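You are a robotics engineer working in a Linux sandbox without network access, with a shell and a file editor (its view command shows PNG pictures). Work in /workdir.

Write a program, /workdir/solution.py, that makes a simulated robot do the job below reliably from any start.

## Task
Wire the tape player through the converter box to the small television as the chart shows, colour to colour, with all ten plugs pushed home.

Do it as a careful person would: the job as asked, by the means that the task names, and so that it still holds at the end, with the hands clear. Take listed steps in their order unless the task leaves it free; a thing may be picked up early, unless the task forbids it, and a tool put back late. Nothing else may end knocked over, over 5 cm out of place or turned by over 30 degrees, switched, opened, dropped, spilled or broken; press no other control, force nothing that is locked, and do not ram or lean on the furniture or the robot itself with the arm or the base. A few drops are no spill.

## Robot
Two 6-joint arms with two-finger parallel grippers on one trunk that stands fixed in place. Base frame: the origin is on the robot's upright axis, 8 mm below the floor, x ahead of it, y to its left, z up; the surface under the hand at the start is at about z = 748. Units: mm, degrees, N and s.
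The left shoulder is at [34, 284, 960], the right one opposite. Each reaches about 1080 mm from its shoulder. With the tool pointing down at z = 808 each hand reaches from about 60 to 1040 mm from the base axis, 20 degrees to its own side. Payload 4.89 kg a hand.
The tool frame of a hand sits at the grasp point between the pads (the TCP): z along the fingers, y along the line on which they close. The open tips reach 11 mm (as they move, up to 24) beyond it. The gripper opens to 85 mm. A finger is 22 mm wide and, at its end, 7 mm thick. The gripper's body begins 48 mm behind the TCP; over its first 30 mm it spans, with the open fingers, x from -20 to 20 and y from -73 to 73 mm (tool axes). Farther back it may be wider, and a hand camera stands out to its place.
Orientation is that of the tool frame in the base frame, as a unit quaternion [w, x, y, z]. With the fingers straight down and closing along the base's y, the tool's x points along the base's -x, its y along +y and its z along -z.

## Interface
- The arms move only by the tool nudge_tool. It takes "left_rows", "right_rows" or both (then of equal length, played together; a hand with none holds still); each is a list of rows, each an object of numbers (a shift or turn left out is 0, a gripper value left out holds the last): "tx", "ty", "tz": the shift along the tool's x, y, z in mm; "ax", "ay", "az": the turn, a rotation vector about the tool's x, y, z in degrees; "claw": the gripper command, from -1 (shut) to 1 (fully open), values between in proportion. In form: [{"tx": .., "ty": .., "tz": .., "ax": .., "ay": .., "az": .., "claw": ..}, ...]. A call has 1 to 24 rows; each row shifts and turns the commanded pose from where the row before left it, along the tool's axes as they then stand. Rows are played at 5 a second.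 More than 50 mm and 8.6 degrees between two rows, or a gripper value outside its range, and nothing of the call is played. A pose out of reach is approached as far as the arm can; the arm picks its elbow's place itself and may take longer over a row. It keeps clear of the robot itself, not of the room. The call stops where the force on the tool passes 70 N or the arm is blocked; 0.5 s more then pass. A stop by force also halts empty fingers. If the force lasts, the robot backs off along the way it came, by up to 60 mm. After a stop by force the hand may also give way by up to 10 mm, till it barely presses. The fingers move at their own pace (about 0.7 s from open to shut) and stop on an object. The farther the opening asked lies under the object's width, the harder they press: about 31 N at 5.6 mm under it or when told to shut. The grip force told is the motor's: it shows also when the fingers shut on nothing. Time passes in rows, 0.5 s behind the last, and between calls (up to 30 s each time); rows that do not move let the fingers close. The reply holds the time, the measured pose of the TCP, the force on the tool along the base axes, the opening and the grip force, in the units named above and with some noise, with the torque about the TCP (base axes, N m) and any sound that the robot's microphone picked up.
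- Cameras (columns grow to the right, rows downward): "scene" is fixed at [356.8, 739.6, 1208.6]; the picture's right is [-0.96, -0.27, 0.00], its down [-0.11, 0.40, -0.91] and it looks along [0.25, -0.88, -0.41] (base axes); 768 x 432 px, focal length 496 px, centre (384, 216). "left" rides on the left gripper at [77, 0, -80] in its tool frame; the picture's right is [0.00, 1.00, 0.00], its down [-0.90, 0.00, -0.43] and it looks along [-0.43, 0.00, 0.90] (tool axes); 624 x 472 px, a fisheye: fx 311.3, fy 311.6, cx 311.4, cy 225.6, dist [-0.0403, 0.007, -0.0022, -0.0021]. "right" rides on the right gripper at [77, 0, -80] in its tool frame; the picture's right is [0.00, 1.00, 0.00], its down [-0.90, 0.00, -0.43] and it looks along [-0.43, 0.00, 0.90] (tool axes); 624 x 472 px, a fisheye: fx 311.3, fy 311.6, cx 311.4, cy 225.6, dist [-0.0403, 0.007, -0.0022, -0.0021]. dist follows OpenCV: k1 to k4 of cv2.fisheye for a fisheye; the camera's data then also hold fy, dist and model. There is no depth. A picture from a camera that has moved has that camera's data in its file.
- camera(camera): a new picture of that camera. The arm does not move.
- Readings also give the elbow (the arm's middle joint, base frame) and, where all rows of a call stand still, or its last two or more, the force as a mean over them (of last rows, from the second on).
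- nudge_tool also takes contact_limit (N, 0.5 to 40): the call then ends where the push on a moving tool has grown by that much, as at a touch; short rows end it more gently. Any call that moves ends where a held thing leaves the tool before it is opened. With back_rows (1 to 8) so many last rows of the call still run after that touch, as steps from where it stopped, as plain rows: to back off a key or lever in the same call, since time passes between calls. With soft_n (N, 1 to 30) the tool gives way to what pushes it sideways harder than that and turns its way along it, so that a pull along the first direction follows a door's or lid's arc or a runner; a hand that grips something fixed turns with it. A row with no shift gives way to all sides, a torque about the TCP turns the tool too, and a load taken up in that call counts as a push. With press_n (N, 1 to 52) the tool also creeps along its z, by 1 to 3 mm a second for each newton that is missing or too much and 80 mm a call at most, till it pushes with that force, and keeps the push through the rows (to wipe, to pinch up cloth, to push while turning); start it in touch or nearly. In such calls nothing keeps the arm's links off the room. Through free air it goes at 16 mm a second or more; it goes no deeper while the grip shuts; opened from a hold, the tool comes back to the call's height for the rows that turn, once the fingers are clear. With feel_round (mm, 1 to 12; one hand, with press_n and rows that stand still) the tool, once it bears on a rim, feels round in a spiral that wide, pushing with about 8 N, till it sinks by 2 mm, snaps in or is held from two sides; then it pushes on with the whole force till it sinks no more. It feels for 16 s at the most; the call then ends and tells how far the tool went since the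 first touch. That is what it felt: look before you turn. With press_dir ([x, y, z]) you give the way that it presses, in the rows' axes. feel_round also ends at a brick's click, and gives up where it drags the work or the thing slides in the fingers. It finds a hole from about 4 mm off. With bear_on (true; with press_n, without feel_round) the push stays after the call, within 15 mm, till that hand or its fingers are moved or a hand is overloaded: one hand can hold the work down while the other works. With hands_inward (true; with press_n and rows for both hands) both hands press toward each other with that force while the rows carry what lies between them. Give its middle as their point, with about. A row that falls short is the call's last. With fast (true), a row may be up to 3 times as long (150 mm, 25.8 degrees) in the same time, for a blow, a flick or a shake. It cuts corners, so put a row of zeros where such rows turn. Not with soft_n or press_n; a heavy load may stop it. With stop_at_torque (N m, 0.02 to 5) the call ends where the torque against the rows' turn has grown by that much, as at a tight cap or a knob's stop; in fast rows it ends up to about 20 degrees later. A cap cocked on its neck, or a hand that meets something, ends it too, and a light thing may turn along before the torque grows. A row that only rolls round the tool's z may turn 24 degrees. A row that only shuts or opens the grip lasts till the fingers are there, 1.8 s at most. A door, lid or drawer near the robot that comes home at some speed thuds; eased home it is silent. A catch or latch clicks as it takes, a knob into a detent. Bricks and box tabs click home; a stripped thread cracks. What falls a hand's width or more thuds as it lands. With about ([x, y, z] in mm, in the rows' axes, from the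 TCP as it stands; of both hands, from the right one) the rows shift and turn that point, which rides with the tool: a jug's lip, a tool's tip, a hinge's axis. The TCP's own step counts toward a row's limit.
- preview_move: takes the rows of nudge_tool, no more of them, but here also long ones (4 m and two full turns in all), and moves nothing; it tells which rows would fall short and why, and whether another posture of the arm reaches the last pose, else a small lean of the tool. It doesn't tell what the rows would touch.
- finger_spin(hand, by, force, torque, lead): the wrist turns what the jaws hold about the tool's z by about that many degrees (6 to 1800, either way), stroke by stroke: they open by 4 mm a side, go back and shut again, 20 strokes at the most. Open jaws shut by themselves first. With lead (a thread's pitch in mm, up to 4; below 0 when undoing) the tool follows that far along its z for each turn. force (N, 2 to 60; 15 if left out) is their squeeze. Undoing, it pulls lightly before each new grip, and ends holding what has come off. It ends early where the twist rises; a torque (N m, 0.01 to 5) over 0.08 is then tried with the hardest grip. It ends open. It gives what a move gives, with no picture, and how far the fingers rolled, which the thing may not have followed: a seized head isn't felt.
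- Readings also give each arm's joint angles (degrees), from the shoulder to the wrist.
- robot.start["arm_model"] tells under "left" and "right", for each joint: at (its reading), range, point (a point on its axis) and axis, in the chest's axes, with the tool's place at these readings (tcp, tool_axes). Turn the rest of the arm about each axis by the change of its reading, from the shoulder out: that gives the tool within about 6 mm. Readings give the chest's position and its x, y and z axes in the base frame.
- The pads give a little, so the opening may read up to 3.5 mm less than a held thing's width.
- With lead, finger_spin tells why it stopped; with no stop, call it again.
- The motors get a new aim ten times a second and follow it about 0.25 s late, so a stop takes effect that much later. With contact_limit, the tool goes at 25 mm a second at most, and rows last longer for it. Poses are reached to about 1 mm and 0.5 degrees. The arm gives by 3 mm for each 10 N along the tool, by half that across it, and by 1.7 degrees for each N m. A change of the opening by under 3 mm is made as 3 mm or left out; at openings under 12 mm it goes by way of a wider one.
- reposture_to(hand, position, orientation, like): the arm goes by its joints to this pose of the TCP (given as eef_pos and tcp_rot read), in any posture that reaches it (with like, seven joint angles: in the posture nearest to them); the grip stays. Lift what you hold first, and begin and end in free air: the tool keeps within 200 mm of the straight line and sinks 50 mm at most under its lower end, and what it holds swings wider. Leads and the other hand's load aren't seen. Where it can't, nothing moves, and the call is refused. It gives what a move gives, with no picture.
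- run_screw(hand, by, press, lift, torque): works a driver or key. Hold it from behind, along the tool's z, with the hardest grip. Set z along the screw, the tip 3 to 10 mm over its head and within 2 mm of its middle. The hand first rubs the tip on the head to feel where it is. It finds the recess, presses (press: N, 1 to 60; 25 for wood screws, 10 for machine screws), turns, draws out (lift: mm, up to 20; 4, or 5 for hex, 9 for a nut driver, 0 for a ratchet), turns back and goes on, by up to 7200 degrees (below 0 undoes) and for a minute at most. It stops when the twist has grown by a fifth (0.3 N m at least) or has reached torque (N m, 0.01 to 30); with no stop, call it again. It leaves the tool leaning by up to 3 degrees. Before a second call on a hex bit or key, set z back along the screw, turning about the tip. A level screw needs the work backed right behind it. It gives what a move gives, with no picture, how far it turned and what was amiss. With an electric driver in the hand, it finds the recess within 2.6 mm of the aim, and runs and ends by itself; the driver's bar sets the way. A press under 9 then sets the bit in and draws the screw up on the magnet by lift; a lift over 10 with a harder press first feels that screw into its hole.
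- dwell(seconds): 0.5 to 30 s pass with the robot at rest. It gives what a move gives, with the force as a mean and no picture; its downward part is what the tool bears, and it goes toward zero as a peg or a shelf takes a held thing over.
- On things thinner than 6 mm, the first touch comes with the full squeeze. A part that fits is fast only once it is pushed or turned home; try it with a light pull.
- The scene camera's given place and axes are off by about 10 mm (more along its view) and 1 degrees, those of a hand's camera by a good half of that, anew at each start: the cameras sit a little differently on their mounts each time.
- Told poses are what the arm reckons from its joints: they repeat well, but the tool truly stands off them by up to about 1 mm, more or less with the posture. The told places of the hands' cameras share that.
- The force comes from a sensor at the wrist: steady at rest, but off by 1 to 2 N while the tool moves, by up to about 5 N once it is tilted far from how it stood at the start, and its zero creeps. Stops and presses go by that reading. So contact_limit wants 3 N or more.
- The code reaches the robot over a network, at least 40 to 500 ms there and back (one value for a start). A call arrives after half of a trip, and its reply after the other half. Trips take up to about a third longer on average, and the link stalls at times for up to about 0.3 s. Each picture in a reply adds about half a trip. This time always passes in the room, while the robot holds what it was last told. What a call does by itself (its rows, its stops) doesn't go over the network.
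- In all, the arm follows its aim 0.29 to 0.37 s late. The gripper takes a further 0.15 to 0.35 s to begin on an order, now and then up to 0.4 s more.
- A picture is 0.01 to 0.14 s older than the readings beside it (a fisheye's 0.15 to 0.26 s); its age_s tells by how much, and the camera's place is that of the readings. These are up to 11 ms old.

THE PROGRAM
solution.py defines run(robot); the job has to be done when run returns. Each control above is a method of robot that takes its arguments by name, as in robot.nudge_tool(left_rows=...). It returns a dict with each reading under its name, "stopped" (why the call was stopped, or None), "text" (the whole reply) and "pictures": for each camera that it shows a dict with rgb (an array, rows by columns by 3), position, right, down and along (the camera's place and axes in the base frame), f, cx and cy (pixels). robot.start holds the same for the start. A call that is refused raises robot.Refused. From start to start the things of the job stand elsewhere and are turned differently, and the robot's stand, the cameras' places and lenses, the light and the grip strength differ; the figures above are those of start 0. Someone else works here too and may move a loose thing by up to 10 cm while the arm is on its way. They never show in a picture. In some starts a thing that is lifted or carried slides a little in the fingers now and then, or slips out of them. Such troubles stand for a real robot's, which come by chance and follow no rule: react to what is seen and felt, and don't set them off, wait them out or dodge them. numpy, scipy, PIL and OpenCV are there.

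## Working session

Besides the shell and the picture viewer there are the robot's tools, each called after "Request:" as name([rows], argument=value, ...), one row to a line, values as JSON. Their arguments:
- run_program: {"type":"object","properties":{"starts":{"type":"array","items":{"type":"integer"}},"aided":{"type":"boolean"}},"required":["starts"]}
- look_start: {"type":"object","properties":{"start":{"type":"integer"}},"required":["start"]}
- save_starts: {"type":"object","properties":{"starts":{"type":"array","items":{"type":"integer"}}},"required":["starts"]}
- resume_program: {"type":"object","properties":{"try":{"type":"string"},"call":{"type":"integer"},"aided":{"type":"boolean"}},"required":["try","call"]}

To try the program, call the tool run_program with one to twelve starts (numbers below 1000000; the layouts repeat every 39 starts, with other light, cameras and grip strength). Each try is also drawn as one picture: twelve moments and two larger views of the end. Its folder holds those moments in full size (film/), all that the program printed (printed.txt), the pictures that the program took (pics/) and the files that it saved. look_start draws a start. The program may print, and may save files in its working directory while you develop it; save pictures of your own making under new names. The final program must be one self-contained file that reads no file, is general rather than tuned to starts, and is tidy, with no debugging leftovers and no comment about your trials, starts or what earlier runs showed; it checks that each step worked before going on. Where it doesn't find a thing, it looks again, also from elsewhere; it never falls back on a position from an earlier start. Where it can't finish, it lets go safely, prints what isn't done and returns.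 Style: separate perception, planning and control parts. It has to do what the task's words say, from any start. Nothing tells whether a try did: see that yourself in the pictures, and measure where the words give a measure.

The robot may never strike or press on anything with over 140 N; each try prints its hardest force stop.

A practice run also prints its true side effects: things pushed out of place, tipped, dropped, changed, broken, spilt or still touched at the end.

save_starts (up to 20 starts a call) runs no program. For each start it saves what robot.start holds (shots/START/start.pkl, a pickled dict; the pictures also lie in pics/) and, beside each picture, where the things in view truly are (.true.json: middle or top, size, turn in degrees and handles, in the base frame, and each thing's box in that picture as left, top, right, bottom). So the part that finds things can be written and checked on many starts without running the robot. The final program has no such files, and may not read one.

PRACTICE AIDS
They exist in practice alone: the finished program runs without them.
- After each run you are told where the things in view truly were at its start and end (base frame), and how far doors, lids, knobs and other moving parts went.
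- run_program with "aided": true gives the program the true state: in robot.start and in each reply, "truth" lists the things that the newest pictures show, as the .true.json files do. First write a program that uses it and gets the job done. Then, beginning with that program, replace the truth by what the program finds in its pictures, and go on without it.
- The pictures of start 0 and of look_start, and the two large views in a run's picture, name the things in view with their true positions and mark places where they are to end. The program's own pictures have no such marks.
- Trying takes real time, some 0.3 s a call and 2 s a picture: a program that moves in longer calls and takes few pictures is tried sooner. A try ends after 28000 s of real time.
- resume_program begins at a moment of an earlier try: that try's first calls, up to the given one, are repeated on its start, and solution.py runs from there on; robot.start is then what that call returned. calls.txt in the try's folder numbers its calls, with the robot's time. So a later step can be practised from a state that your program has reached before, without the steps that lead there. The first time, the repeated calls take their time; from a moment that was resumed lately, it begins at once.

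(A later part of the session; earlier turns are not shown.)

```bash
cd /workdir && cat src/h_job.py
```

```text
# ====================================================================== the job

POKES = ((0, 0), (0, 1.5), (0, -1.5), (1.4, 0.7), (-1.4, 0.7), (1.4, -0.7), (-1.4, -0.7), (0, 3), (0, -3))


class Wiring:
    def __init__(self, robot):
        self.filled = set()     # the sockets that have a plug in them
        self.home = set()       # those of them whose plug is pushed home
        self.tried = []         # loose plugs, as they lay each time that a hand went for them
        self.pressed = []       # sockets, once for each time that their plug was pushed again
        self.arms = {hand: Arm(robot, hand, Desk(filled=self.filled)) for hand in HANDS}

    def take_arm(self, hand):
        """This hand's arm, with the other one out of its way."""
        self.arms[OTHER[hand]].park()
        return self.arms[hand]

    # ------------------------------------------------------------------ finding things

    def survey(self):
        for arm in self.arms.values():
            arm.move(PARKED[arm.hand], opening=FULL_OPENING)
        self.measure_desk(self.take_arm("right"))
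        self.find_device(self.arms["right"], TELEVISION, self.arms["right"].desk.faces[CONVERTER].moved(y=-350))
        self.measure_desk(self.take_arm("left"))

    def measure_desk(self, arm):
        for x, y in ((590, 30), (560, 200), (560, -140), (680, 30)):
            arm.move(Pose(np.array([x, y, 950.0]), tool_axes(0, 28)), rest=2)
            views = [arm.look()]
            faces = rough_faces(views[0])
            if CONVERTER in faces:
                arm.desk.faces.update(faces)
                result = calibrate(views + [arm.look_from(tool) for tool in calibration_poses(arm.desk)])
                if result:
                    arm.mount, desk = result
                    arm.desk = Desk(arm.desk.faces | desk.faces, desk.white, self.filled)
                    note('desk', arm.hand, arm.mount, arm.desk.faces[CONVERTER].p, arm.desk.faces[CONVERTER].yaw)  #D
                    return
        raise Trouble("the converter and the player weren't found")

    def find_device(self, arm, device, guess):
        for y in (0, -120, 120):
            near = guess.moved(y=y)
            view = arm.look_from(viewpoint(near.at([0, 20, 35]), 340, near.yaw, 45))
            quality, face = search_face(view, device, near, 125)
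            note('find', device.name, round(quality, 2), face.p, round(face.yaw, 1))  #D
            if quality > 0.55:
                return self.record(device, face)
        raise Trouble(f"the {device.name} wasn't found")

    def record(self, device, face):
        for arm in self.arms.values():
            arm.desk.faces[device] = face

    def find_mouth(self, arm, socket):
        """Measures where a socket's device stands now. Returns the socket's mouth, or None if it is hidden."""
        device = socket.device
        for again in (False, True):
            if again and device.loose:
                self.find_device(arm, device, arm.desk.faces[device])
            views = [arm.look_from(tool) for tool in socket_poses(arm.desk.mouth(socket))]
            quality, face = 1.0, arm.desk.faces[device]
            if device.loose:
                quality, face = refine_face(views, device, face)
            mouth = pinpoint(views, face.moved(y=socket.y), socket)
            note('mouth', round(quality, 2), mouth and arm.desk.mouth(socket).local(mouth.p), round(face.yaw - arm.desk.faces[device].yaw, 1))  #D
            if quality > 0.4 and (mouth or again or socket in self.filled):
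                if device.loose:
                    self.record(device, face)
                return mouth
        raise Trouble(f"the {device.name} can't be made out")

    def tries_at(self, plug):
        return sum(other.colour == plug.colour and same_place(plug, other) for other in self.tried)

    def find_plugs(self, lead, sockets, attempt):
        """Looks over the table until it has seen the loose plugs for these sockets of a lead."""
        arm = self.take_arm("left" if lead[0].device is PLAYER else "right")
        desk, plugs = arm.desk, []
        anchors = [desk.mouth(socket) for socket in lead if socket not in sockets]
        for tool in overview_poses(desk, lead, attempt):
            tints = arm.tints_from([tool])
            below = tints[0].view.pose.shifted([40, 0, 0]).raised_to(desk.table + PLUG_HEIGHT / 2).p
            seen = loose_plugs(tints, desk, lead[0].colour, {s.kind for s in sockets}, below, (220, 300))
            plugs = distinct(plugs + [replace(plug, score=plug.score - 0.04 * self.tries_at(plug)) for plug in seen
                                      if all(distance(plug.pose, anchor) < LEAD_LENGTH for anchor in anchors)])
            if sum(plug.score > 0.86 for plug in plugs) >= len(sockets):
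                break
        note('overview', [dev_plug(p) for p in plugs])  #D
        return plugs

    def examine(self, arm, guess):
        """Looks at a plug from close by. Returns it (scored 0 if it is covered), its cord and the clutter."""
        tints = arm.tints_from(plug_poses(guess))
        found = loose_plugs(tints, arm.desk, guess.colour, [guess.kind], guess.pose.p, (70, 70), [guess])
        note('close', [dev_plug(p) for p in found])  #D
        plug = max(found, key=lambda p: p.score - distance(p.pose, guess.pose) / 300, default=replace(guess, score=0))
        self.tried.append(plug)
        cord = trace_cord(tints, plug, arm.desk.table, 150)
        if not found and thin_length(tints, plug.colour, cord) < 60:
            raise Trouble("the plug isn't where it was seen")
        return plug, cord, clutter_around(tints, plug, cord, arm.desk.table)

    # ------------------------------------------------------------------ a loose plug

    def connect(self, lead, sockets, attempt):
        """Puts one more plug of a lead into its socket, or else moves it to where it can be gripped."""
        choice = choose_end(self.arms["left"].desk, self.find_plugs(lead, sockets, attempt), sockets)
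        if choice is None:
            raise Trouble("no loose plug was found")
        plug, socket = choice
        arm = self.take_arm(choose_hand({hand: arm.desk for hand, arm in self.arms.items()}, plug, socket))
        note('=====', socket, arm.hand)  #D
        mouth = self.find_mouth(arm, socket) or arm.desk.mouth(socket)
        plug, cord, clutter = self.examine(arm, plug)
        grasp = first_in_reach(arm, plan_grasp(arm.hand, arm.desk, plug, socket, clutter))
        dev_save('pick', plug=plug, cord=cord, clutter=clutter.astype(np.float32), grasp=grasp)  #D
        note('grasp', dev_grasp(grasp), 'cord', len(cord), 'tries', self.tries_at(plug))  #D
        patience = 40 + 15 * sum(other.colour == plug.colour for other in self.tried)
        try:
            if grasp and plug.score and (grasp.snags < patience) == (self.tries_at(plug) % 2 == 1):
                take(arm, grasp, plug.kind.width)
                self.deliver(arm, as_held(plug, arm.tool), socket, mouth)
            else:
                self.haul(arm, plug, socket, cord, clutter)
        finally:
            let_go(arm)

    def haul(self, arm, plug, socket, cord, clutter):
        """Drags a plug by its cord to a free place."""
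        grasp = first_in_reach(arm, plan_cord_grasp(arm.hand, arm.desk, cord, clutter))
        if grasp is None:
            raise Trouble("the lead can't be gripped where it lies")
        goal = plan_haul(arm.hand, arm.desk, plug, socket, grasp.tool, clutter)
        note('HAUL', dev_grasp(grasp), plug.pose.local(grasp.tool.at([0, 0, 24])), 'by', goal.p - grasp.tool.p, twist(grasp.tool, goal))  #D
        take(arm, grasp, CORD)
        lifted = grasp.tool.shifted(10 * UP)
        lead_gently(arm, lifted, lifted.shifted(-20 * plug.pose.levelled().R[:, 0]), goal.shifted(10 * UP))
        lead_gently(arm, arm.aim.shifted(-7 * UP))
        arm.look()  #D

    def deliver(self, arm, held, socket, mouth):
        """Takes a gripped plug into its socket. If that fails, it is laid back where it was."""
        origin, lifted = arm.aim, drawn_back(arm.aim, 25)
        high = lifted.shifted(UP * (arm.desk.table + CARRY_HEIGHT - lifted.at(held.pose.p)[2]))
        try:
            carry(arm, held, lifted, high)
            for pokes in (POKES[:3], POKES):
                self.insert(arm, self.inspect(arm, held, mouth), socket, mouth, pokes)
                if socket in self.filled:
                    return
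            raise Trouble("the plug doesn't find its socket")
        except Trouble:
            if socket not in self.filled and arm.opening > 2:
                lead_gently(arm, arm.aim.raised_to(high.p[2]), high, lifted, origin.shifted(3 * UP))
                arm.attempt(arm.aim.raised_to(origin.p[2] + 2), contact_limit=5)
            raise

    def inspect(self, arm, held, mouth):
        """Looks at how the plug sits between the fingers."""
        tints = []
        for x, y in ((-125, 8), (-110, -8)):
            tool = Pose(mouth.at([x, y, CARRY_HEIGHT - SOCKET_HEIGHT + FINGER_TIP]), tool_axes(mouth.yaw, 0))
            carry(arm, held, *route(arm.desk, arm.aim, tool, 50))
            tints.append(tints_of(arm.look(), arm.desk))
        seen = held_plug(tints, held)
        note('held', round(seen.score, 2), 'nose', (held.pose.local(seen.pose.at([held.kind.nose, 0, 0])) - [held.kind.nose, 0, 0]).round(1), dev_held(arm, held))  #D
        dev_save('held', held=held, seen=seen)  #D
        if seen.score < 0.7:
            raise Trouble("the fingers don't hold the plug as they should")
        return seen

    def insert(self, arm, held, socket, mouth, pokes):
        """Tries the held plug at these offsets (y, z) from the socket's mouth until it goes in."""
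        inward, ready = mouth.R[:, 0], tool_at(mouth, held, -20)
        carry(arm, held, ready.shifted(20 * UP - 10 * inward), ready)
        with self.steadied(arm, socket, ready) if socket.device is TELEVISION else nullcontext():
            for y, z in pokes:
                touch = tool_at(mouth.moved(y=y, z=z), held, 0)
                arm.place(touch.shifted(-5 * inward), step=15)
                self.filled.add(socket)
                depth, outcome = push(arm, touch, inward, held.kind)
                arm.look()  #D
                note('push', y, z, outcome, round(depth, 1), dev_held(arm, held))  #D
                if outcome == "home":
                    self.home.add(socket)
                if outcome not in ("rim", "missed"):
                    return arm.grip(held.kind.width + 6)
                arm.move(touch.shifted((min(depth, 0) - 6) * inward), step=10)
                self.filled.remove(socket)
                if outcome == "missed":
                    break
                held = held.moved(x=-depth)
            arm.move(ready, step=10)

    def steadied(self, arm, socket, tool):
        """Has the other hand hold the socket's device while this one pushes on from the given pose."""
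        helper = self.arms[OTHER[arm.hand]]
        stroke = [tool, tool.shifted(30 * arm.desk.mouth(socket).R[:, 0])]
        return bearing_down(helper, plan_brace(helper.hand, helper.desk, socket, stroke))

    # ------------------------------------------------------------------ a plug in its socket

    def confirm(self, socket):
        """Looks at a filled socket, and pushes its plug again if it isn't known and seen to be home."""
        arm = self.take_arm(nearer_hand(self.arms["left"].desk, socket))
        empty = self.find_mouth(arm, socket) is not None
        expected = arm.desk.plug_in(socket)
        seen = seated_plug(arm.tints_from(check_poses(arm.desk.mouth(socket))), expected)
        offset = expected.pose.local(seen.pose.p)
        present = seen.score > 0.6 and np.hypot(*offset[1:]) < 5
        looks_home = present and offset[0] > -2
        note('confirm', socket, 'empty', empty, round(seen.score, 2), offset.round(1), dev_plug(expected))  #D
        if socket in self.home and (looks_home or not (present or empty)):
            return
        self.home.discard(socket)
        self.pressed.append(socket)
        if not present or self.pressed.count(socket) % 4 == 0:
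            self.filled.remove(socket)
            if present or not empty:
                self.pull_out(arm, socket)
            raise Trouble(f"the {socket} has to be put in again")
        if self.press_home(arm, socket, seen) != "home" and not looks_home:
            raise Trouble(f"the {socket} isn't home")
        self.home.add(socket)

    def press_home(self, arm, socket, plug):
        """Pushes against the back of a plug's body, where the fingers can't slide. Returns how that ended."""
        mouth, kind = arm.desk.mouth(socket), socket.kind
        inward = mouth.R[:, 0]
        against = plan_pusher(arm.hand, arm.desk, socket, plug)
        behind = against.shifted(-3 * inward)
        touch = against.shifted(-(mouth.local(plug.pose.p)[0] + kind.nose) * inward)
        try:
            arm.travel(drawn_back(behind, 40), opening=kind.width + 10, rest=2)
            arm.move(behind, contact_limit=8)
            arm.place(behind)
            with self.steadied(arm, socket, behind) if socket.device.loose else nullcontext():
                _, outcome = push(arm, touch, inward, kind, from_behind=True)
                arm.look()  #D
                note('push behind', outcome, round(_, 1), arm.opening, dev_plug(arm.desk.plug_in(socket)))  #D
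                arm.grip(kind.width + 6)
        finally:
            let_go(arm)
        return outcome

    def pull_out(self, arm, socket):
        """Draws a plug that sits badly in its socket back onto the table."""
        mouth = arm.desk.mouth(socket)
        tool = fingers_at(mouth.moved(x=-32), usual_tilt(socket), arm.desk.table + 18)
        try:
            arm.travel(drawn_back(tool, 60), opening=30, rest=2)
            arm.attempt(tool, contact_limit=8)
            arm.grip(0)
            arm.look()  #D
            note('PULL OUT', arm.opening)  #D
            arm.attempt(arm.aim.shifted(-30 * mouth.R[:, 0]), contact_limit=35)
            lead_gently(arm, arm.aim.shifted(-50 * mouth.R[:, 0] - 12 * UP))
        finally:
            let_go(arm)

    # ------------------------------------------------------------------ all of them

    def wire(self, lead):
        for attempt in range(8):
            sockets = [socket for socket in lead if socket not in self.home]
            begun = [socket for socket in sockets if socket in self.filled]
            with reported(f"{lead[0].colour} lead"):
                if begun:
                    self.confirm(begun[0])
                elif sockets:
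                    self.connect(lead, sockets, attempt)

    def wire_all(self):
        for _ in range(2):
            for lead in LEADS:
                self.wire(lead)
            for socket in sorted(self.filled, key=lambda s: -self.arms["left"].desk.mouth(s).p[1]):
                with reported("Check"):
                    self.confirm(socket)
            if self.home.issuperset(SOCKETS):
                return


@contextmanager
def reported(step):
    """Prints what went wrong in a step and lets the job go on."""
    try:
        yield
    except Trouble as trouble:
        print(f"{step}: {trouble}")


def run(robot):
    wiring = Wiring(robot)
    dev_start(wiring)  #D
    try:
        wiring.survey()
        wiring.wire_all()
    except (Trouble, robot.Refused) as trouble:
        print(f"Stopped: {trouble}")
    for arm in wiring.arms.values():
        with reported("Parking"):
            arm.park()
    dev_end(wiring)  #D
    missing = [str(socket) for socket in SOCKETS if socket not in wiring.home]
    print("Not done: " + ", ".join(missing) if missing else "All ten plugs are home.")
```

```bash
cd /workdir && cat src/e_leads.py src/b_things.py
```

```text
# ====================================================================== perception: leads

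SHADES = {"red": 0, "yellow": 1, "black": 2, "grey": 3, "white": 3}
LIGHTNESS = {"black": (-3.0, -0.55), "grey": (-0.35, 0.08), "white": (0.06, 3.0)}   # as Tints.light tells it


@dataclass(frozen=True, eq=False)
class Tints:
    """How much each pixel of a view looks like each shade of lead rather than like the table."""
    view: View
    known: np.ndarray       # 1 where neither the gripper nor a device fills the pixel
    shades: np.ndarray
    light: np.ndarray       # logarithm of the brightness, against the table around it and the white sockets

    def sample(self, points):
        """The shades at these points; nan where the view can't tell."""
        pixels = self.view.project(points)
        return np.where(lookup(self.known, pixels)[..., None] > 0.9, lookup(self.shades, pixels), np.nan)

    def without(self, parts):
        """The same, but blind where the view shows these convex parts."""
        return replace(self, known=self.known * ~self.view.covered(parts, 3))


def local_mean(image, weight, fallback):
    small = [blur(cv2.resize(a.astype(np.float32), None, fx=0.25, fy=0.25, interpolation=cv2.INTER_AREA), 4)
             for a in (image * weight[..., None], weight)]
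    mean = (small[0] + 1e-3 * fallback) / (small[1][..., None] + 1e-3)
    return cv2.resize(mean, image.shape[1::-1])


def standing_out(signal, least):
    """1 where a signal is near its peak in the neighbourhood, if that peak is about least or more."""
    peak = cv2.dilate(blur(signal, 0.7), np.ones((7, 7), np.uint8))
    return ramp(signal / np.maximum(peak, least), 0.2, 0.8)


def shade_maps(rgb, table, neutral):
    shift, to_neutral = hue(rgb) - hue(table), neutral - hue(table)
    redness, light, _ = np.moveaxis(np.log((rgb + 3) / (table + 3)), -1, 0)
    plain = np.sum(shift * to_neutral, -1) / np.maximum(np.sum(to_neutral ** 2, -1), 0.04)
    not_red = ramp(shift[..., 0], 0.35, 0.15)
    red = standing_out(np.minimum(shift[..., 0], 0.9), 0.55)
    yellow = standing_out(np.minimum(0.6 * np.minimum(light, 0.1) - shift[..., 1], 0.9) * not_red, 0.45)
    black = np.maximum(ramp(redness - 0.25 * np.clip(plain, -1, 0.4), -0.4, -0.85),
                       ramp(plain, 0.2, 0.8) * ramp(redness, -0.1, -0.4)) * not_red
    pale = ramp(plain * (1 + 0.6 * ramp(light, 0.0, 0.4)), 0.2, 0.85) * ramp(light, -0.75, -0.35)
    return np.dstack([red, yellow, black, pale]).astype(np.float32)


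def without_glare(rgb, glare, table):
    """The picture with the table's hue restored where it is overexposed, and a mask of the blank stretches."""
    restored = rgb[..., 2:] * table / max(table[2], 1)
    blank = glare & (rgb[..., 2] > 251)
    warm = glare & ~blank & (rgb[..., 1] > np.minimum((restored[..., 1] + rgb[..., 2]) / 2, 250))
    rgb = np.where(warm[..., None] & (rgb > 250), np.maximum(rgb, restored), rgb)
    stretches = cv2.dilate(cv2.erode(np.uint8(blank), np.ones((5, 55))), np.ones((15, 85)))
    return rgb / np.maximum(rgb[..., :1] / 255, 1), blank & (stretches > 0)


def tints_of(view, desk):
    rgb = blur(view.rgb, 0.7)
    known = (view.clear > 0) & (view.sight[..., 2] < -0.2)
    for device, face in desk.faces.items():
        known &= ~view.shows_box(face, np.subtract(device.low, 2), np.add(device.high, 2))
    ground = desk.faces[CONVERTER].local(view.on_level(view.pixels[::4, ::4], desk.table))
    ahead = cv2.resize(-ground[..., 0], known.shape[::-1])
    known &= ahead > -90
    middle = known & (ahead > 0) & (ahead < 240) & (rgb[..., 0] < 250)
    table = np.median(rgb[middle if middle.sum() > 3000 else view.clear > 0], axis=0)
    glare = cv2.blur(np.float32(rgb[..., 0] > 250), (101, 101)) > 0.3
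    rgb, blank = without_glare(rgb, glare, table)
    known &= ~blank
    neutral = hue(desk.white) + np.float32([-0.05, 0.06])
    bare = known & (np.linalg.norm(hue(rgb) - hue(table), axis=-1) < 0.5 * np.linalg.norm(hue(table) - neutral))
    table = local_mean(rgb, cv2.erode(bare.astype(np.uint8), np.ones((5, 5), np.uint8)), table)
    light = np.log((rgb[..., 1] + 3) / np.sqrt((table[..., 1] + 3) * desk.white[1]))
    light[glare] = np.minimum(light[glare], LIGHTNESS["grey"][1])   # overexposed grey is as light as white
    return Tints(view, known.astype(np.float32), shade_maps(rgb, table, neutral), light.astype(np.float32))


def plug_candidates(tints, colour, kind, middle, span):
    """Plugs that seem to lie level within span (x, y) of middle, the likeliest first."""
    ground = middle + grid(np.arange(-span[0], span[0]), np.arange(-span[1], span[1]), [0])[:, :, 0]
    shades = np.array([t.sample(ground) for t in tints])
    taken = np.fmin.reduce(shades.max(-1))
    crowd = cv2.blur(np.nan_to_num(taken, nan=0.45), (61, 61))
    own = np.nan_to_num(np.clip(np.fmax.reduce(shades[..., SHADES[colour]]), 0.4 * taken, taken), nan=0.15)
    spots = 2 * np.argwhere(((cv2.blur(own, (9, 9)) > 0.6) & (crowd < 0.55))[::2, ::2])
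    if not len(spots):
        return []
    yaws = np.arange(-180, 180, 7.5)
    turns = np.array([heading(yaw)[:2, :2].T for yaw in yaws])

    def filled(xs, ys):
        return lookup(own, (spots[:, None, None] + cloud(xs, ys) @ turns)[..., ::-1]).mean(-1)

    half, along = kind.width / 2, np.linspace(-10, 10, 5)
    body = np.minimum(*(filled(along, side * np.array([1.5, half - 2])) for side in (-1, 1)))
    flank = np.maximum(*(filled(along, side * (half + np.array([4, 9, 14]))) for side in (-1, 1)))
    neck = filled([3 - kind.tail, -3 - kind.tail], [-8, 8])
    cord = filled(-kind.tail - np.linspace(-4, 20, 7), [0])
    ahead = filled(kind.nose + np.linspace(5, 20, 4), [-2, 2])
    scores = body - 0.6 * flank + 0.4 * (cord - neck - ahead)
    return distinct([Plug(colour, kind, Pose(ground[tuple(spot)], heading(yaws[score.argmax()])), score.max())
                     for spot, score in zip(spots, scores) if score.max() > 0.55])


def silhouette(view, parts, pixels, swell):
    """How much of each of these pixels the convex parts cover, once grown by swell pixels."""
    outside = []
    for part in parts:
        corners = view.project(part)
        corners = corners[cv2.convexHull(corners.astype(np.float32), returnPoints=False)[:, 0]]
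        normals = unit((np.roll(corners, -1, 0) - corners)[:, ::-1] * (1, -1))
        outside.append((normals @ pixels.T - np.sum(normals * corners, 1)[:, None]).max(0))
    return 0.5 - 0.5 * np.tanh(np.min(outside, axis=0) - swell)


def fit_plug(plug, tints, freedom, in_hand=False):
    """Fits the plug's outline to the views. The score tells how well it fits.

    freedom says how far it may be off along and about its axes. The pose of a plug in the hand
    is in the tool's frame.
    """
    patches = []
    for t in tints:
        view = replace(t.view, pose=t.view.tool.inv() @ t.view.pose) if in_hand else t.view
        scale = view.focal[0] / np.linalg.norm(plug.pose.p - view.pose.p)
        area = view.covered(plug.parts[:-1], round(6 * scale)) & (t.known > 0)
        metal = view.covered(map(plug.pose.at, plug.kind.metal), round(3 * scale))[area]
        shades = t.shades[area]
        own = np.maximum(shades[:, SHADES[plug.colour]], shades[:, 2:].max(1) * metal)
        if plug.colour == "grey":   # its shaded side looks dark, but never as dark as a black cord
            own = shades[:, 2:].max(1) * ramp(cv2.erode(t.light, None)[area], -1.05, -0.75)
        patches.append((view, t.view.pixels[area], own, ramp(shades.max(1) - own, 0.6, 0.2)))
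    own, weight = (np.concatenate([patch[i] for patch in patches]) for i in (2, 3))
    leeway = np.r_[freedom, 0.7]

    def drawn(x):
        parts = plug.moved(*x[:6]).parts
        return np.concatenate([silhouette(view, parts, pixels, x[6]) for view, pixels, _, _ in patches])

    fit = least_squares(lambda x: np.r_[weight * (drawn(x) - own), 2 * x / leeway], np.zeros(7),
                        x_scale=leeway, xtol=1e-3, ftol=1e-3, max_nfev=25)
    size = np.sum(weight * drawn(fit.x))
    return replace(plug.moved(*fit.x[:6]), score=(size - 2 * fit.cost) / (size + 10))


def settle_plug(plug, tints, table):
    """A candidate fitted to the views; marked down if it has no cord, the wrong lightness, or faces the robot."""
    rise, pitch, roll = (4, 15, 8) if len(tints) > 1 else (0.5, 3, 1)
    for _ in range(2):
        plug = fit_plug(plug, tints, (6, 6, rise, roll if plug.kind.flat else 0.1, pitch, 20))
    if plug.score < 0.6:
        return plug
    light = lightness(tints, plug)
    expected = np.clip(light, *LIGHTNESS.get(plug.colour, (light, light)))
    cordless = ramp(thin_length(tints, plug.colour, trace_cord(tints, plug, table, 75)), 35, 10)
    backward = ramp(abs(plug.pose.yaw), 90, 140)
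    return replace(plug, score=plug.score - 0.5 * abs(light - expected) - 0.15 * cordless - 0.05 * backward)


def lightness(tints, plug):
    """How light the plug is where no cord of another shade covers it."""
    spots = plug.pose.at(cloud(np.linspace(2 - plug.kind.tail, -2, 8), [-1.5, 0, 1.5], [0]))
    light = np.array([t.view.sample(t.light, spots) for t in tints])
    own = np.array([t.view.sample(t.shades, spots)[:, SHADES[plug.colour]] for t in tints])
    return np.median(light[own >= 0.7 * own.max()])


def thin_length(tints, colour, line):
    """Over what length a traced line has this colour, with nothing of it beside it."""
    beside = 1.5 * np.cross(np.diff(line, axis=0), UP)
    shades = np.array([t.sample([line[1:], line[1:] + beside, line[1:] - beside])[..., SHADES[colour]] for t in tints])
    return 5 * np.sum((np.fmax.reduce(shades[:, 0]) > 0.35) & (np.fmin.reduce(shades[:, 1:].max(1)) < 0.4))


def loose_plugs(tints, desk, colour, kinds, middle, span, hints=()):
    """The plugs of a colour that lie within span (x, y) of middle, the surest first."""
    tints = [t.without(part for socket in desk.filled for part in desk.plug_in(socket).parts) for t in tints]
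    candidates = [plug for kind in kinds for plug in plug_candidates(tints, colour, kind, middle, span)[:5]]
    fitted = [settle_plug(plug, tints, desk.table) for plug in (*candidates, *hints)]
    fitted += [settle_plug(plug.moved(az=180), tints, desk.table) for plug in fitted if plug.score > 0.5]
    fitted = [doubted(plug, tints, desk) for plug in distinct(fitted) if plug.score > 0.62]
    return distinct([plug for plug in fitted if plug.score > 0.62])


def doubted(plug, tints, desk):
    """The plug, marked down if a loose plug of another lead of its shade fits better there."""
    rivals = {(s.colour, s.kind) for s in SOCKETS if s not in desk.filled and s.colour != plug.colour
              and (SHADES[s.colour], s.kind.flat) == (SHADES[plug.colour], plug.kind.flat)}
    scores = [settle_plug(Plug(*rival, plug.pose), tints, desk.table).score for rival in rivals]
    return replace(plug, score=2 * plug.score - max([plug.score, *scores]))


def distinct(plugs):
    kept = []
    for plug in sorted(plugs, key=lambda p: -p.score):
        if not any(same_place(other, plug) for other in kept):
            kept.append(plug)
    return kept


def same_place(a, b):
    return np.linalg.norm(a.pose.local(b.pose.p) / (30, 11, 30)) < 1


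def held_plug(tints, plug):
    """The plug's pose in the tool's frame, from views that show it before different parts of the table."""
    shades = np.fmin.reduce([np.where(t.known[..., None] > 0, t.shades, np.nan) for t in tints])
    merged = [replace(tints[0], shades=np.nan_to_num(shades), known=np.max([t.known for t in tints], axis=0))]
    steady = fit_plug(plug, merged, (1.5, 0.7, 1.0, 0.1, 3, 1), in_hand=True)
    slid = max((fit_plug(plug.moved(x=x), merged, (5, 0.7, 1.0, 0.1, 12, 1), in_hand=True) for x in (-7, 0, 7)),
               key=lambda fitted: fitted.score)
    if steady.score < 0.9 and slid.score > steady.score + 0.05:
        return slid
    return replace(steady, pose=between(plug.pose, steady.pose, 0.5))


def seated_plug(tints, plug):
    """A plug that should be home in its socket, as the views show it."""
    fits = [fit_plug(plug.moved(x=x), tints, (8, 3, 2, 0.1, 2, 2)) for x in (0, -6)]
    return max(fits, key=lambda fitted: fitted.score)


def trace_cord(tints, plug, table, length):
    """Points 5 mm apart along a plug's cord, as far as the views show it."""
    bends = 0.2 * cloud([-1, 0, 1], [-1, 0, 1], [-1, 0, 1])
    paths = plug.pose.at([[[5 - plug.kind.tail, 0, 0], [-plug.kind.tail, 0, 0]]])
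    seen = np.ones((1, 2))
    while 5 * len(paths[0]) < length:
        ways = unit(unit(paths[:, -1] - paths[:, -2])[:, None] + bends)
        ends = (paths[:, -1, None] + 5 * ways).reshape(-1, 3)
        ends[:, 2] = np.maximum(ends[:, 2], table + CORD / 2)
        shades = np.nan_to_num(np.array([t.sample(ends) for t in tints]), nan=0.3)
        evidence = np.maximum(shades[..., SHADES[plug.colour]], 0.5 * shades.max(-1)).mean(0)
        evidence -= np.tile(np.sum(bends ** 2, 1), len(paths))
        order = np.argsort(-np.repeat(seen.sum(1), len(bends)) - evidence)
        best = order[np.sort(np.unique(np.round(ends[order] / 1.2), axis=0, return_index=True)[1])[:60]]
        paths = np.concatenate([paths[best // len(bends)], ends[best, None]], 1)
        seen = np.c_[seen[best // len(bends)], evidence[best]]
    return paths[0, 1:np.cumsum(seen[0] - 0.45).argmax() + 1]


def clutter_around(tints, plug, cord, table):
    """Points near a plug that something other than itself and its cord fills."""
    own = plug.parts + [(cord[i:i + 2, None] + brick(-2, 2, CORD, CORD)).reshape(-1, 3) for i in range(len(cord) - 1)]
    span = np.arange(-170, 171, 2)
    points = plug.pose.raised_to(table).p + cloud(span, span, np.arange(2, 70, 2))
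    witnesses = np.zeros(len(points))
    for t in tints:
        taken = t.without(own).sample(points).max(-1)
        points, witnesses = points[~(taken < 0.5)], (witnesses + (taken >= 0.5))[~(taken < 0.5)]
    return points[witnesses >= 2]


# ====================================================================== the things of the job

SOCKET_HEIGHT = 42.0    # over the table
PLUG_HEIGHT = 12.0
CORD = 4.0              # thickness
LEAD_LENGTH = 480.0     # from plug to plug
BOOT = 10.0             # length of the sleeve between a plug's body and its cord
FINGER_TIP = 24.0       # how far nearly shut fingers reach beyond the TCP
FINGER_WIDTH = 22.0
FINGER_THICKNESS = 7.0
FULL_OPENING = 85.0


def cone(x0, x1, d0, d1=None):
    angle = np.radians(np.arange(0, 360, 30))
    return np.concatenate([np.c_[np.full(12, x), d / 2 * np.cos(angle), d / 2 * np.sin(angle)]
                           for x, d in ((x0, d0), (x1, d1 or d0))])


def brick(x0, x1, width, height, bevel=0.0):
    corners = cloud([x0, x1], [-width / 2, width / 2], [-height / 2, height / 2])
    inward = bevel * np.sign(corners.mean(0) - corners)
    return np.unique(np.concatenate([corners + inward * across for across in 1 - np.eye(3)]), axis=0)


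@dataclass(frozen=True, eq=False)
class Kind:
    """A kind of plug. Its frame sits in the middle of its body, with x toward its nose."""
    name: str
    width: float
    rear: float     # from the middle to the body's rear end
    nose: float     # from the middle to the tip
    home: float     # how deep the tip is in the socket when the plug is home
    body: np.ndarray
    metal: tuple

    @property
    def flat(self):
        return self.width > PLUG_HEIGHT

    @property
    def tail(self):
        return self.rear + BOOT

    @cached_property
    def parts(self):
        """Corners of its convex parts, with a stub of cord."""
        return (self.body, *self.metal, cone(-self.tail, -self.rear, 6.0, 8.5),
                cone(-self.tail - 8, -self.tail, CORD))


PHONO = Kind("phono", 12, 12, 30, 13.5, cone(-12, 12, 12.3), (cone(12, 17, 8), cone(17, 29, 3.2)))
BARREL = Kind("barrel", 12, 12, 26, 9.3, cone(-12, 12, 12.3), (cone(12, 17, 8), cone(17, 25.5, 4.8)))
HDMI = Kind("hdmi", 21, 14, 23, 9.0, brick(-14, 14, 21, 12, 1.2), (brick(14, 23, 14, 4.5, 0.5),))
USB = Kind("usb", 17, 14, 23, 9.0, brick(-14, 14, 17, 12, 1.2), (brick(14, 23, 12, 4.5, 0.5),))


@dataclass(frozen=True, eq=False)
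class Device:
    """Its frame sits on the face at the sockets' height, with x into the device and y to the left."""
    name: str
    low: tuple      # opposite corners of its case
    high: tuple
    marks: tuple    # lettering and labels on the face: y from, y to, z from, z to, brightness
    loose: bool


PLAYER = Device("player", (0, -80, -42), (240, 280, 48), (
    (86, 154, -12, 28, 0.9), (25, 56, 13.5, 21, 0.6), (-13, 13, 13.5, 21, 0.6),
    (-55, -24, 13.5, 21, 0.6), (-26, 27, -28, -20, 0.45)), True)
CONVERTER = Device("converter", (0, -168, -42), (110, 62, 28), (), False)
TELEVISION = Device("television", (0, -143, -42), (56, 143, 156), (
    (-106, -25, 22.5, 73, 0.8), (83, 117.5, 14.5, 21, 0.6), (33, 67.5, 14.5, 21, 0.6),
    (33, 117.5, -28, -19.5, 0.45)), True)


@dataclass(frozen=True, eq=False)
class Socket:
    device: Device
    y: float
    colour: str     # of the lead that belongs in it
    kind: Kind

    def __str__(self):
        return f"{self.colour} plug in the {self.device.name}"


# The chart: each lead with its left and its right socket, in the order in which they are wired.
LEADS = (
    (Socket(PLAYER, -40, "red", PHONO), Socket(CONVERTER, 40, "red", PHONO)),
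    (Socket(CONVERTER, -95, "black", HDMI), Socket(TELEVISION, 50, "black", HDMI)),
    (Socket(CONVERTER, -145, "grey", BARREL), Socket(TELEVISION, 100, "grey", USB)),
    (Socket(PLAYER, 40, "yellow", PHONO), Socket(CONVERTER, -40, "yellow", PHONO)),
    (Socket(PLAYER, 0, "white", PHONO), Socket(CONVERTER, 0, "white", PHONO)),
)
SOCKETS = tuple(itertools.chain(*LEADS))


@dataclass(frozen=True, eq=False)
class Plug:
    colour: str
    kind: Kind
    pose: Pose
    score: float = 0.0

    @property
    def parts(self):
        return [self.pose.at(part) for part in self.kind.parts]

    def moved(self, *step, **named):
        return replace(self, pose=self.pose.moved(*step, **named))


@dataclass
class Desk:
    """The work place as one hand's camera has measured it."""
    faces: dict = field(default_factory=dict)
    white: np.ndarray = None                    # the colour that this camera gives to the white sockets
    filled: set = field(default_factory=set)    # the sockets that have a plug in them

    @property
    def table(self):
        return self.faces[CONVERTER].p[2] - SOCKET_HEIGHT

    def mouth(self, socket):
        return self.faces[socket.device].moved(y=socket.y)

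    def plug_in(self, socket):
        """The socket's plug as it sits when it is home."""
        return Plug(socket.colour, socket.kind, self.mouth(socket).moved(x=socket.kind.home - socket.kind.nose))

    def room(self, points):
        """How far each point is from the nearest device or plug in a socket."""
        gaps = []
        for device, face in self.faces.items():
            q = face.local(points)
            plugs = [((s.kind.home - s.kind.nose - s.kind.tail, s.y - s.kind.width / 2, -PLUG_HEIGHT / 2),
                      (0, s.y + s.kind.width / 2, PLUG_HEIGHT / 2)) for s in self.filled if s.device is device]
            gaps += [np.linalg.norm(q - np.clip(q, *box), axis=-1) for box in [(device.low, device.high), *plugs]]
        return np.min(gaps, axis=0)
```

```bash
cd /workdir && cat src/g_control.py src/a_geometry.py; cat dev/t27.py; cat dev/env.py
```

```text
# ====================================================================== control


class Trouble(Exception):
    """A step didn't work."""


def rows_along(start, way, step, swing=8.0):
    rows = []
    for goal in way:
        spin = twist(start, goal)
        count = int(np.ceil(max(distance(start, goal) / step, np.linalg.norm(spin) / swing, 1e-6)))
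        for i in range(count):
            shift = (goal.p - start.p) / count @ start.R @ turn(spin * i / count)
            rows.append(dict(zip(("tx", "ty", "tz", "ax", "ay", "az"), map(float, (*shift, *spin / count)))))
        start = goal
    return rows


class Arm:
    """One arm with its gripper and camera."""

    def __init__(self, robot, hand, desk):
        self.robot, self.hand, self.desk = robot, hand, desk
        self.reply = robot.start
        self.aim = self.tool        # the pose that the arm was last told to take
        self.mount = np.zeros(6)
        self.snaps = 0              # how many plugs have been heard going home

    @property
    def tool(self):
        w, x, y, z = self.reply[self.hand + "_tcp_rot"]
        return Pose(np.array(self.reply[self.hand + "_eef_pos"], float), Rotation.from_quat([x, y, z, w]).as_matrix())

    @property
    def force(self):
        return np.array(self.reply.get(self.hand + "_mean force", self.reply[self.hand + "_wrist_force"]))

    @property
    def opening(self):
        return self.reply[self.hand + "_grip_width"]

    def holds(self, width):
        return abs(self.opening - width) < 2

    def reaches(self, *way):
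        reply = self.robot.preview_move(**{self.hand + "_rows": rows_along(self.aim, way, 300, 45)})
        return not any("fall short" in name for name in reply)

    def attempt(self, *way, opening=None, step=40.0, rest=0, **options):
        """Moves through these poses, then stands for rest rows. Returns why it was stopped, if it was."""
        rows = rows_along(self.aim, way, step) + [{"tx": 0.0} for _ in range(rest)]
        if opening is not None:
            rows[0]["claw"] = 2 * opening / FULL_OPENING - 1
        for first in range(0, len(rows), 24):
            self.reply = self.robot.nudge_tool(**{self.hand + "_rows": rows[first:first + 24]}, **options)
            self.snaps += "snap" in str(self.reply.get("heard"))
            if self.reply["stopped"]:
                break
        self.aim = (self.aim, *way)[-1]
        dev_moved(self)  #D
        astray = max(distance(self.aim, self.tool) / 3, np.linalg.norm(twist(self.aim, self.tool)) / 1.2)
        astray -= np.linalg.norm(self.force) / 6
        pressing = "press_n" in options
        stopped = self.reply["stopped"] or (astray > 10 and not pressing and f"the {self.hand} arm doesn't get there")
        if stopped or pressing or (rest and astray > 1):
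            self.aim = self.tool
        return stopped

    def move(self, *way, **options):
        stopped = self.attempt(*way, **options)
        if stopped:
            raise Trouble(stopped)

    def travel(self, goal, **options):
        self.move(*route(self.desk, self.aim, goal, max(self.opening, options.get("opening", 0))), **options)

    def place(self, goal, **options):
        """Moves to goal and makes up for what the arm falls short by."""
        self.move(goal, rest=1, **options)
        for tolerance in (0.3, 0.4, 1.0):
            if distance(goal, self.tool) > tolerance:
                self.move(goal.shifted(self.aim.p - self.tool.p), rest=1, **options)
        if distance(goal, self.tool) > 3:
            raise Trouble(f"the {self.hand} arm doesn't get to its place")

    def grip(self, opening):
        self.attempt(opening=opening, rest=2)

    def park(self):
        if np.linalg.norm(self.aim.p - PARKED[self.hand].p) > 20:
            self.travel(PARKED[self.hand])

    def look(self):
        picture = self.robot.camera(camera=self.hand)["pictures"][self.hand]
        axes = Rotation.from_matrix(np.transpose([picture["right"], picture["down"], picture["along"]]))
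        told = Pose(np.array(picture["position"], float), axes.as_matrix())
        return View(np.ascontiguousarray(picture["rgb"]), told, told.moved(*self.mount), self.tool, self.opening,
                    np.array([picture["f"], picture["fy"]]), np.array([picture["cx"], picture["cy"]]),
                    np.array(picture["dist"]))

    def look_from(self, tool):
        self.travel(feasible(self.hand, self.desk, tool), opening=FULL_OPENING, rest=2)
        return self.look()

    def tints_from(self, tools):
        return [tints_of(self.look_from(tool), self.desk) for tool in tools]


def take(arm, grasp, width):
    """Comes down around a thing and grips it."""
    above = drawn_back(grasp.tool, 60)
    arm.travel(above, opening=grasp.opening if grasp.entry is None else 0, rest=2)
    arm.look()  #D
    if grasp.entry is None:
        arm.place(drawn_back(grasp.tool, 20), step=15)
    else:
        over = drawn_back(grasp.tool, 16)
        arm.move(above.shifted(grasp.entry))
        arm.move(over.shifted(grasp.entry), over, contact_limit=8)
        arm.grip(grasp.opening)
    arm.attempt(grasp.tool.shifted(arm.aim.p - arm.tool.p), contact_limit=8)
    note('landed', grasp.tool.local(arm.tool.p))  #D
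    if grasp.tool.local(arm.tool.p)[2] < -4:
        raise Trouble("the fingers came down on something")
    arm.grip(0)
    arm.look()  #D
    note('gripped', arm.opening, grasp.tool.local(arm.tool.p))  #D
    if not arm.holds(width):
        raise Trouble(f"the fingers shut to {arm.opening:.0f} mm instead of {width:.0f} mm")


def first_in_reach(arm, grasps):
    return next((g for g in grasps[:60:6] if arm.reaches(drawn_back(g.tool, 60), g.tool)), None)


def let_go(arm):
    """Opens the fingers a little and draws them up from between the leads."""
    if arm.opening < 30:
        arm.grip(min(arm.opening + 14, 33))
    if arm.tool.p[2] < arm.desk.table + 110:
        arm.attempt(drawn_back(arm.aim, arm.desk.table + 120 - arm.aim.p[2]), step=20)


def lead_gently(arm, *way):
    """Moves through these poses unless a lead in the fingers is held back. Returns whether it got there."""
    calm = arm.force
    for goal in way:
        stops = 0
        while arm.attempt(goal, contact_limit=7, rest=2 * (goal is way[-1])):
            stops += 1
            if stops > 2 or np.linalg.norm(arm.force - calm) > 5:
                return False
    return True


def carry(arm, held, *way):
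    if not lead_gently(arm, *way):
        raise Trouble("the lead is held back")
    if not arm.holds(held.kind.width):
        raise Trouble("the plug has slipped out of the fingers")


def push(arm, touch, inward, kind, from_behind=False):
    """Pushes a plug at its socket in small steps, and eases off again.

    A plug jams under a load from the side, so the tool gives way to such a load.
    touch is the tool's pose with the plug's tip at the socket's mouth. Returns how far beyond it the
    tool got, and "home", "firm" (it met the force limit), "rim" (it met something hard at once),
    "yielding" (the device or the grip gives way) or "missed" (it met nothing).
    """
    calm, snaps = arm.force, arm.snaps
    force, side, onset, outcome = 0.0, np.zeros(3), None, None
    if from_behind:
        arm.grip(0)
    for step in itertools.count():
        ahead = 0.3 if np.linalg.norm(side) > 3 else 2.5 if force < 8 else 1.4
        aside = 0.25 * side * ramp(np.linalg.norm(side), 0.5, 1.5)
        arm.attempt(arm.aim.shifted(ahead * inward + aside))
        depth, force = (arm.tool.p - touch.p) @ inward, (calm - arm.force) @ inward
        side = arm.force - calm + force * inward
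        note('   cmd', ahead, ((arm.tool.p - touch.p) @ heading(yaw_of(inward))).round(1), ((arm.force - calm) @ heading(yaw_of(inward))).round(1), arm.reply.get('heard', ''))  #D
        if arm.snaps > snaps:
            outcome = "home"
        elif not from_behind and onset is not None and force > 13 and depth < onset + 0.7:
            outcome = "rim"
        elif force > (50 if from_behind else 36) or step > 50:
            outcome = "firm"
        elif depth > kind.home + (3 if force > 5 else 9):
            outcome = "missed" if onset is None else "yielding"
        elif onset is None and force > 4:
            onset = depth
        if outcome:
            break
    if outcome == "home":
        arm.attempt(arm.aim.shifted(2.5 * inward))
        note('   end', (arm.tool.p - touch.p) @ inward, (calm - arm.force) @ inward)  #D
    arm.attempt(between(arm.aim, arm.tool, 0.8))
    note('   eased', ((arm.tool.p - touch.p) @ heading(yaw_of(inward))).round(1), ((arm.force - calm) @ heading(yaw_of(inward))).round(1))  #D
    return depth, outcome


@contextmanager
def bearing_down(arm, tools):
    """Keeps a device in place with the first of these poses that the arm reaches, if there is one."""
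    ways = ([tool.moved(z=-110).shifted(30 * UP), tool.shifted(15 * UP), tool.shifted(-16 * UP)] for tool in tools[:40])
    way = next((way for way in ways if arm.reaches(*way)), None)
    if way is None:
        note('no brace', len(tools))  #D
        yield
        return
    try:
        arm.move(*way[:2], opening=0, rest=1)
        if not arm.attempt(way[2], step=3, contact_limit=4):
            raise Trouble("the device isn't where it was seen")
        arm.attempt(rest=14, press_n=42, press_dir=list(-UP @ arm.aim.R), bear_on=True)
        note('braced', way[1].R[:, 2], arm.tool.p - way[1].p, arm.force)  #D
        yield
    finally:
        arm.attempt(arm.aim.shifted(50 * UP), step=10, rest=1)
        arm.attempt(way[0], PARKED[arm.hand], rest=1)


"""Wires the tape player through the converter box to the television.

Parts: geometry, the things of the job, perception, planning, control, and the job itself.
Lengths are in mm, angles in degrees, forces in N.
"""
import itertools
from contextlib import contextmanager, nullcontext
from dataclasses import dataclass, field, replace
from functools import cached_property, lru_cache

import cv2
import numpy as np
from scipy.optimize import least_squares, minimize
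from scipy.spatial.transform import Rotation

# ====================================================================== geometry

HANDS = ("left", "right")
OTHER = {"left": "right", "right": "left"}
UP = np.array([0.0, 0.0, 1.0])


def unit(v):
    return v / np.linalg.norm(v, axis=-1, keepdims=True)


def ramp(value, zero, one):
    return np.clip((value - zero) / (one - zero), 0, 1)


def grid(*axes):
    return np.stack(np.meshgrid(*axes, indexing="ij"), -1).astype(float)


def cloud(*axes):
    return grid(*axes).reshape(-1, len(axes))


def turn(vector):
    """Rotation matrix of a rotation vector."""
    return Rotation.from_rotvec(vector, degrees=True).as_matrix()


def rotvec(matrix):
    return Rotation.from_matrix(matrix).as_rotvec(degrees=True)


def heading(yaw, pitch=0.0, roll=0.0):
    """Axes whose x points along yaw, is raised by pitch, and is rolled about itself."""
    return Rotation.from_euler("ZYX", [yaw, -pitch, roll], degrees=True).as_matrix()


def yaw_of(v):
    return float(np.degrees(np.arctan2(v[1], v[0])))


def wrap(angle):
    return (angle + 180.0) % 360.0 - 180.0


def tool_axes(yaw, tilt, roll=0.0):
    """Fingers down and leaning forward by tilt along yaw, with the camera behind them."""
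    return heading(yaw, 0.0, roll) @ heading(0.0, tilt) @ np.diag([-1.0, 1.0, -1.0])


@dataclass(frozen=True, eq=False)
class Pose:
    p: np.ndarray
    R: np.ndarray

    def __matmul__(self, other):
        return Pose(self.at(other.p), self.R @ other.R)

    def inv(self):
        return Pose(-self.p @ self.R, self.R.T)

    def at(self, local):
        return np.asarray(local, float) @ self.R.T + self.p

    def local(self, points):
        return (np.asarray(points, float) - self.p) @ self.R

    def shifted(self, by):
        """Moved along the base's axes."""
        return Pose(self.p + by, self.R)

    def moved(self, x=0.0, y=0.0, z=0.0, ax=0.0, ay=0.0, az=0.0):
        """Moved along, and turned about, its own axes."""
        return self @ Pose(np.array([x, y, z], float), turn([ax, ay, az]))

    def raised_to(self, z):
        return self.shifted(UP * (z - self.p[2]))

    def levelled(self):
        return Pose(self.p, heading(self.yaw))

    @property
    def yaw(self):
        return yaw_of(self.R[:, 0])

    @property
    def pitch(self):
        return float(np.degrees(np.arcsin(self.R[2, 0])))


def distance(a, b):
    return np.linalg.norm(a.p - b.p)


def twist(a, b):
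    """The rotation vector that turns pose a into pose b, in a's axes."""
    return rotvec(a.R.T @ b.R)


def between(a, b, share):
    return Pose(a.p + share * (b.p - a.p), a.R @ turn(share * twist(a, b)))


def lookup(image, pixels):
    """The image's values at any array of pixel positions; zero outside it."""
    flat = np.asarray(pixels, np.float32).reshape(-1, 2)
    rows = np.pad(flat, ((0, 256 - len(flat) % 256), (0, 0))).reshape(-1, 256, 2)
    values = cv2.remap(image, rows, None, cv2.INTER_LINEAR).reshape(-1, *image.shape[2:])
    return values[:len(flat)].reshape(np.shape(pixels)[:-1] + image.shape[2:])


def blur(image, sigma):
    return cv2.GaussianBlur(image.astype(np.float32), (0, 0), sigma)


exec(open('/workdir/dev/env.py').read())
def foreign(tints,plug):
    view=replace(tints[0].view,pose=tints[0].view.tool.inv()@tints[0].view.pose)
    area=view.covered([plug.pose.at(brick(8,plug.kind.nose,plug.kind.width,16))])&~view.covered(plug.parts,1)
    others=[i for i in range(4) if i!=SHADES[plug.colour]]
    sh=np.min([t.shades[area][:,others]*t.view.clear[area][:,None] for t in tints],axis=0)
    return sh.sum(0),area.sum()
rows=[];gl=[]
for run in sorted(glob.glob('runs/01[345]_*')):
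    H=[x for x in items(run+'/data.pkl') if x['tag']=='held']
    D=load_some(run,lambda i,d:d['tag'] in('inspect','find_plugs'))
    for h in H:
        n=h['n']; tints=[tints_of(D[i]['view'],D[i]['desk']) for i in (n-2,n-1)]
        p=unplug(h['seen']); f,a=foreign(tints,p)
        rows.append((round(f.max()),run[5:],n-1,p.colour,p.kind.name,f.round(),a))
    s=[((d['rgb'][...,1]>245)&(d['view'].clear>0)&(d['view'].sight[...,2]<-0.7)).sum() for d in D.values() if d['tag']=='find_plugs']
    gl.append((max(s),run[5:]))
for r in sorted(rows,key=lambda r:-r[0])[:16]: print(*r)
print(len(rows),sorted(gl)[::-1][:8])
import glob as _g
for _f in sorted(_g.glob('/workdir/src/*.py')): exec(compile(open(_f).read(),_f,'exec'))
import pickle,glob,sys,time,os
sys.path.insert(0,'/workdir/dev')
from mont import mont
np.set_printoptions(precision=2,suppress=True,linewidth=200)
cal4=pickle.load(open('/workdir/dev/cal4.pkl','rb'))
def n2w(n): return None if n is None else 155*np.exp([n[0]+0.05,0,n[1]-0.06])-3
def mkview(d): return View(d['rgb'],Pose(*d['told']),Pose(*d['pose']),Pose(*d['tool']),d['opening'],np.array([311.3,311.6]),np.array([311.4,225.6]),np.array([-0.0403,0.007,-0.0022,-0.0021]))
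def load(path):
    out=[]
    with open(path+'/views.pkl','rb') as f:
        while True:
            try: d=pickle.load(f)
            except EOFError: break
            if 'png' in d: d['rgb']=cv2.imdecode(d['png'],1)
            d['view']=mkview(d)
            if d.get('faces'): d['desk']=Desk({k:Pose(*d['faces'][k.name]) for k in (CONVERTER,PLAYER,TELEVISION) if k.name in d['faces']},d['white'] if 'white' in d else n2w(d['neutral']),{SOCKETS[i] for i in d.get('filled',[])})
            out.append(d)
    return out
def true_tv(D,z):
    tv=[t for d in D for t in d['truth'] if 'telev' in t['name']][0]
    return Pose(np.array([*tv['centre'][:2],z]),heading(tv['yaw']+90)).moved(-70)
def upright(rgb): return np.ascontiguousarray(rgb[::-1,::-1,::-1])
def load_old(run):
    D=load(run); cal5=pickle.load(open('/workdir/dev/cal5.pkl','rb'))
    for d in D:
        m,f,n=cal5[run.split('_')[1],d['hand']]
        d['view']=replace(d['view'],pose=d['view'].told.moved(*m))
        d['desk']=Desk({k:Pose(*f[k.name]) for k in (CONVERTER,PLAYER,TELEVISION)},n2w(n))
    return D
def true_plugs(truth):
    out=[]
    for t in truth or []:
        if 'plug' in t['name'] and 'size' in t:
            k={(12,52):PHONO,(12,48):BARREL,(21,47):HDMI,(17,47):USB}[round(t['size'][0]),round(t['size'][2])]
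            out.append(Plug(t['name'].split()[0],k,Pose(np.array(t['centre'],float),heading(t['yaw']+90,t['tilt']-90)).moved((k.tail-k.nose)/2)))
    return out
def draw_plug(im,view,plug,col=(0,255,0),k=1,off=(0,0)):
    for part in plug.kind.parts[:-1]:
        c=cv2.convexHull((((view.project(plug.pose.at(part))-off+0.5)*k-0.5)*16).round().astype(np.int32))
        cv2.polylines(im,[c],True,col,1,cv2.LINE_AA,4)
def shade_img(t):
    im=t.shades@np.array([[255,0,0],[200,200,0],[0,60,255],[0,200,120]])
    return (np.clip(im,0,255)*(0.25+0.75*t.known[...,None])+40*(1-t.known[...,None])).astype(np.uint8)
def crop(t,plugs,r=45,k=4,shade=False,at=None):
    c=t.view.project(plugs[0].pose.p if at is None else at).astype(int); o=c-r
    im=shade_img(t) if shade else t.view.rgb
    im=np.pad(im,((300,300),(300,300),(0,0)))[o[1]+300:o[1]+300+2*r,o[0]+300:o[0]+300+2*r]
    im=cv2.resize(im,None,fx=k,fy=k,interpolation=cv2.INTER_CUBIC)
    for p,col in zip(plugs,[(255,255,255),(255,0,255),(0,255,255)]): draw_plug(im,t.view,p,col,k,o)
    return upright(im)
def items(p):
    f=open(p,'rb')
    while True:
        try: yield pickle.load(f)
        except EOFError: return
KINDS={k.name:k for k in (PHONO,BARREL,HDMI,USB)}
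def unplug(x): return Plug(x[1],KINDS[x[2]],Pose(x[3],x[4]),x[5])
def load_some(path,keep):
    out={}
    for i,d in enumerate(items(path+'/views.pkl')):
        if keep(i,d):
            d['rgb']=cv2.imdecode(d['png'],1); d['view']=mkview(d)
            d['desk']=Desk({k:Pose(*d['faces'][k.name]) for k in (CONVERTER,PLAYER,TELEVISION) if k.name in d['faces']},d['white'],{SOCKETS[i] for i in d.get('filled',[])})
            out[i]=d
    return out
```

```bash
cd /workdir && W=170 dev/lg runs/015_start56 '=====|held|push |HAUL|lead:|Check|confirm|PULL|gripped|grasp' | tail -50; cat dev/vv.py; cat dev/t26.py
```

```text
# vv.py RUN:i,j,k RUN:i ... -> dev/m.png (scaled)
exec(open('/workdir/dev/env.py').read())
ims=[]
for a in sys.argv[1:]:
    run,idx=a.split(':'); D=load('/workdir/runs/'+run)
    for i in map(int,idx.split(',')):
        im=upright(D[i]['rgb']); cv2.putText(im,f"{run[9:]} {i} {D[i]['tag']} {D[i]['t']:.0f}s",(5,20),0,0.7,(0,255,255),2); ims.append(cv2.resize(im,None,fx=.75,fy=.75,interpolation=cv2.INTER_AREA))
while len(ims)%3 and len(ims)>3: ims.append(ims[0]*0)
cv2.imwrite('/workdir/dev/m.png',np.vstack([np.hstack(ims[i:i+3]) for i in range(0,len(ims),3)]))
exec(open('/workdir/dev/env.py').read())
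def items(p):
    f=open(p,'rb')
    while True:
        try: yield pickle.load(f)
        except EOFError: return
for run,n,si,hand in (('014_start11',91,4,'right'),('014_start20',131,9,'left'),('014_start23',69,2,'right'),('014_start2',24,0,'left')):
    D=load('runs/'+run); d=[x for x in items(f'runs/{run}/data.pkl') if x['tag']=='pick' and x['n']==n][0]
    desk=D[n-1]['desk']; _,c,k,p,R,s=d['plug']; plug=Plug(c,SOCKETS[si].kind,Pose(p,R),s)
    g=plan_cord_grasp(hand,desk,d['cord'],d['clutter'])[0]
    t=time.time(); goal=plan_haul(hand,desk,plug,SOCKETS[si],g.tool,d['clutter'])
    P=goal@g.tool.inv()@plug.pose
    print(run,goal.p-g.tool.p,twist(g.tool,goal),loop_slack(desk,goal),desk.mouth(SOCKETS[si]).local(P.p),round(P.yaw),time.time()-t)grep: /workdir/runs/runs/015_start56/log.txt: No such file or directory
```

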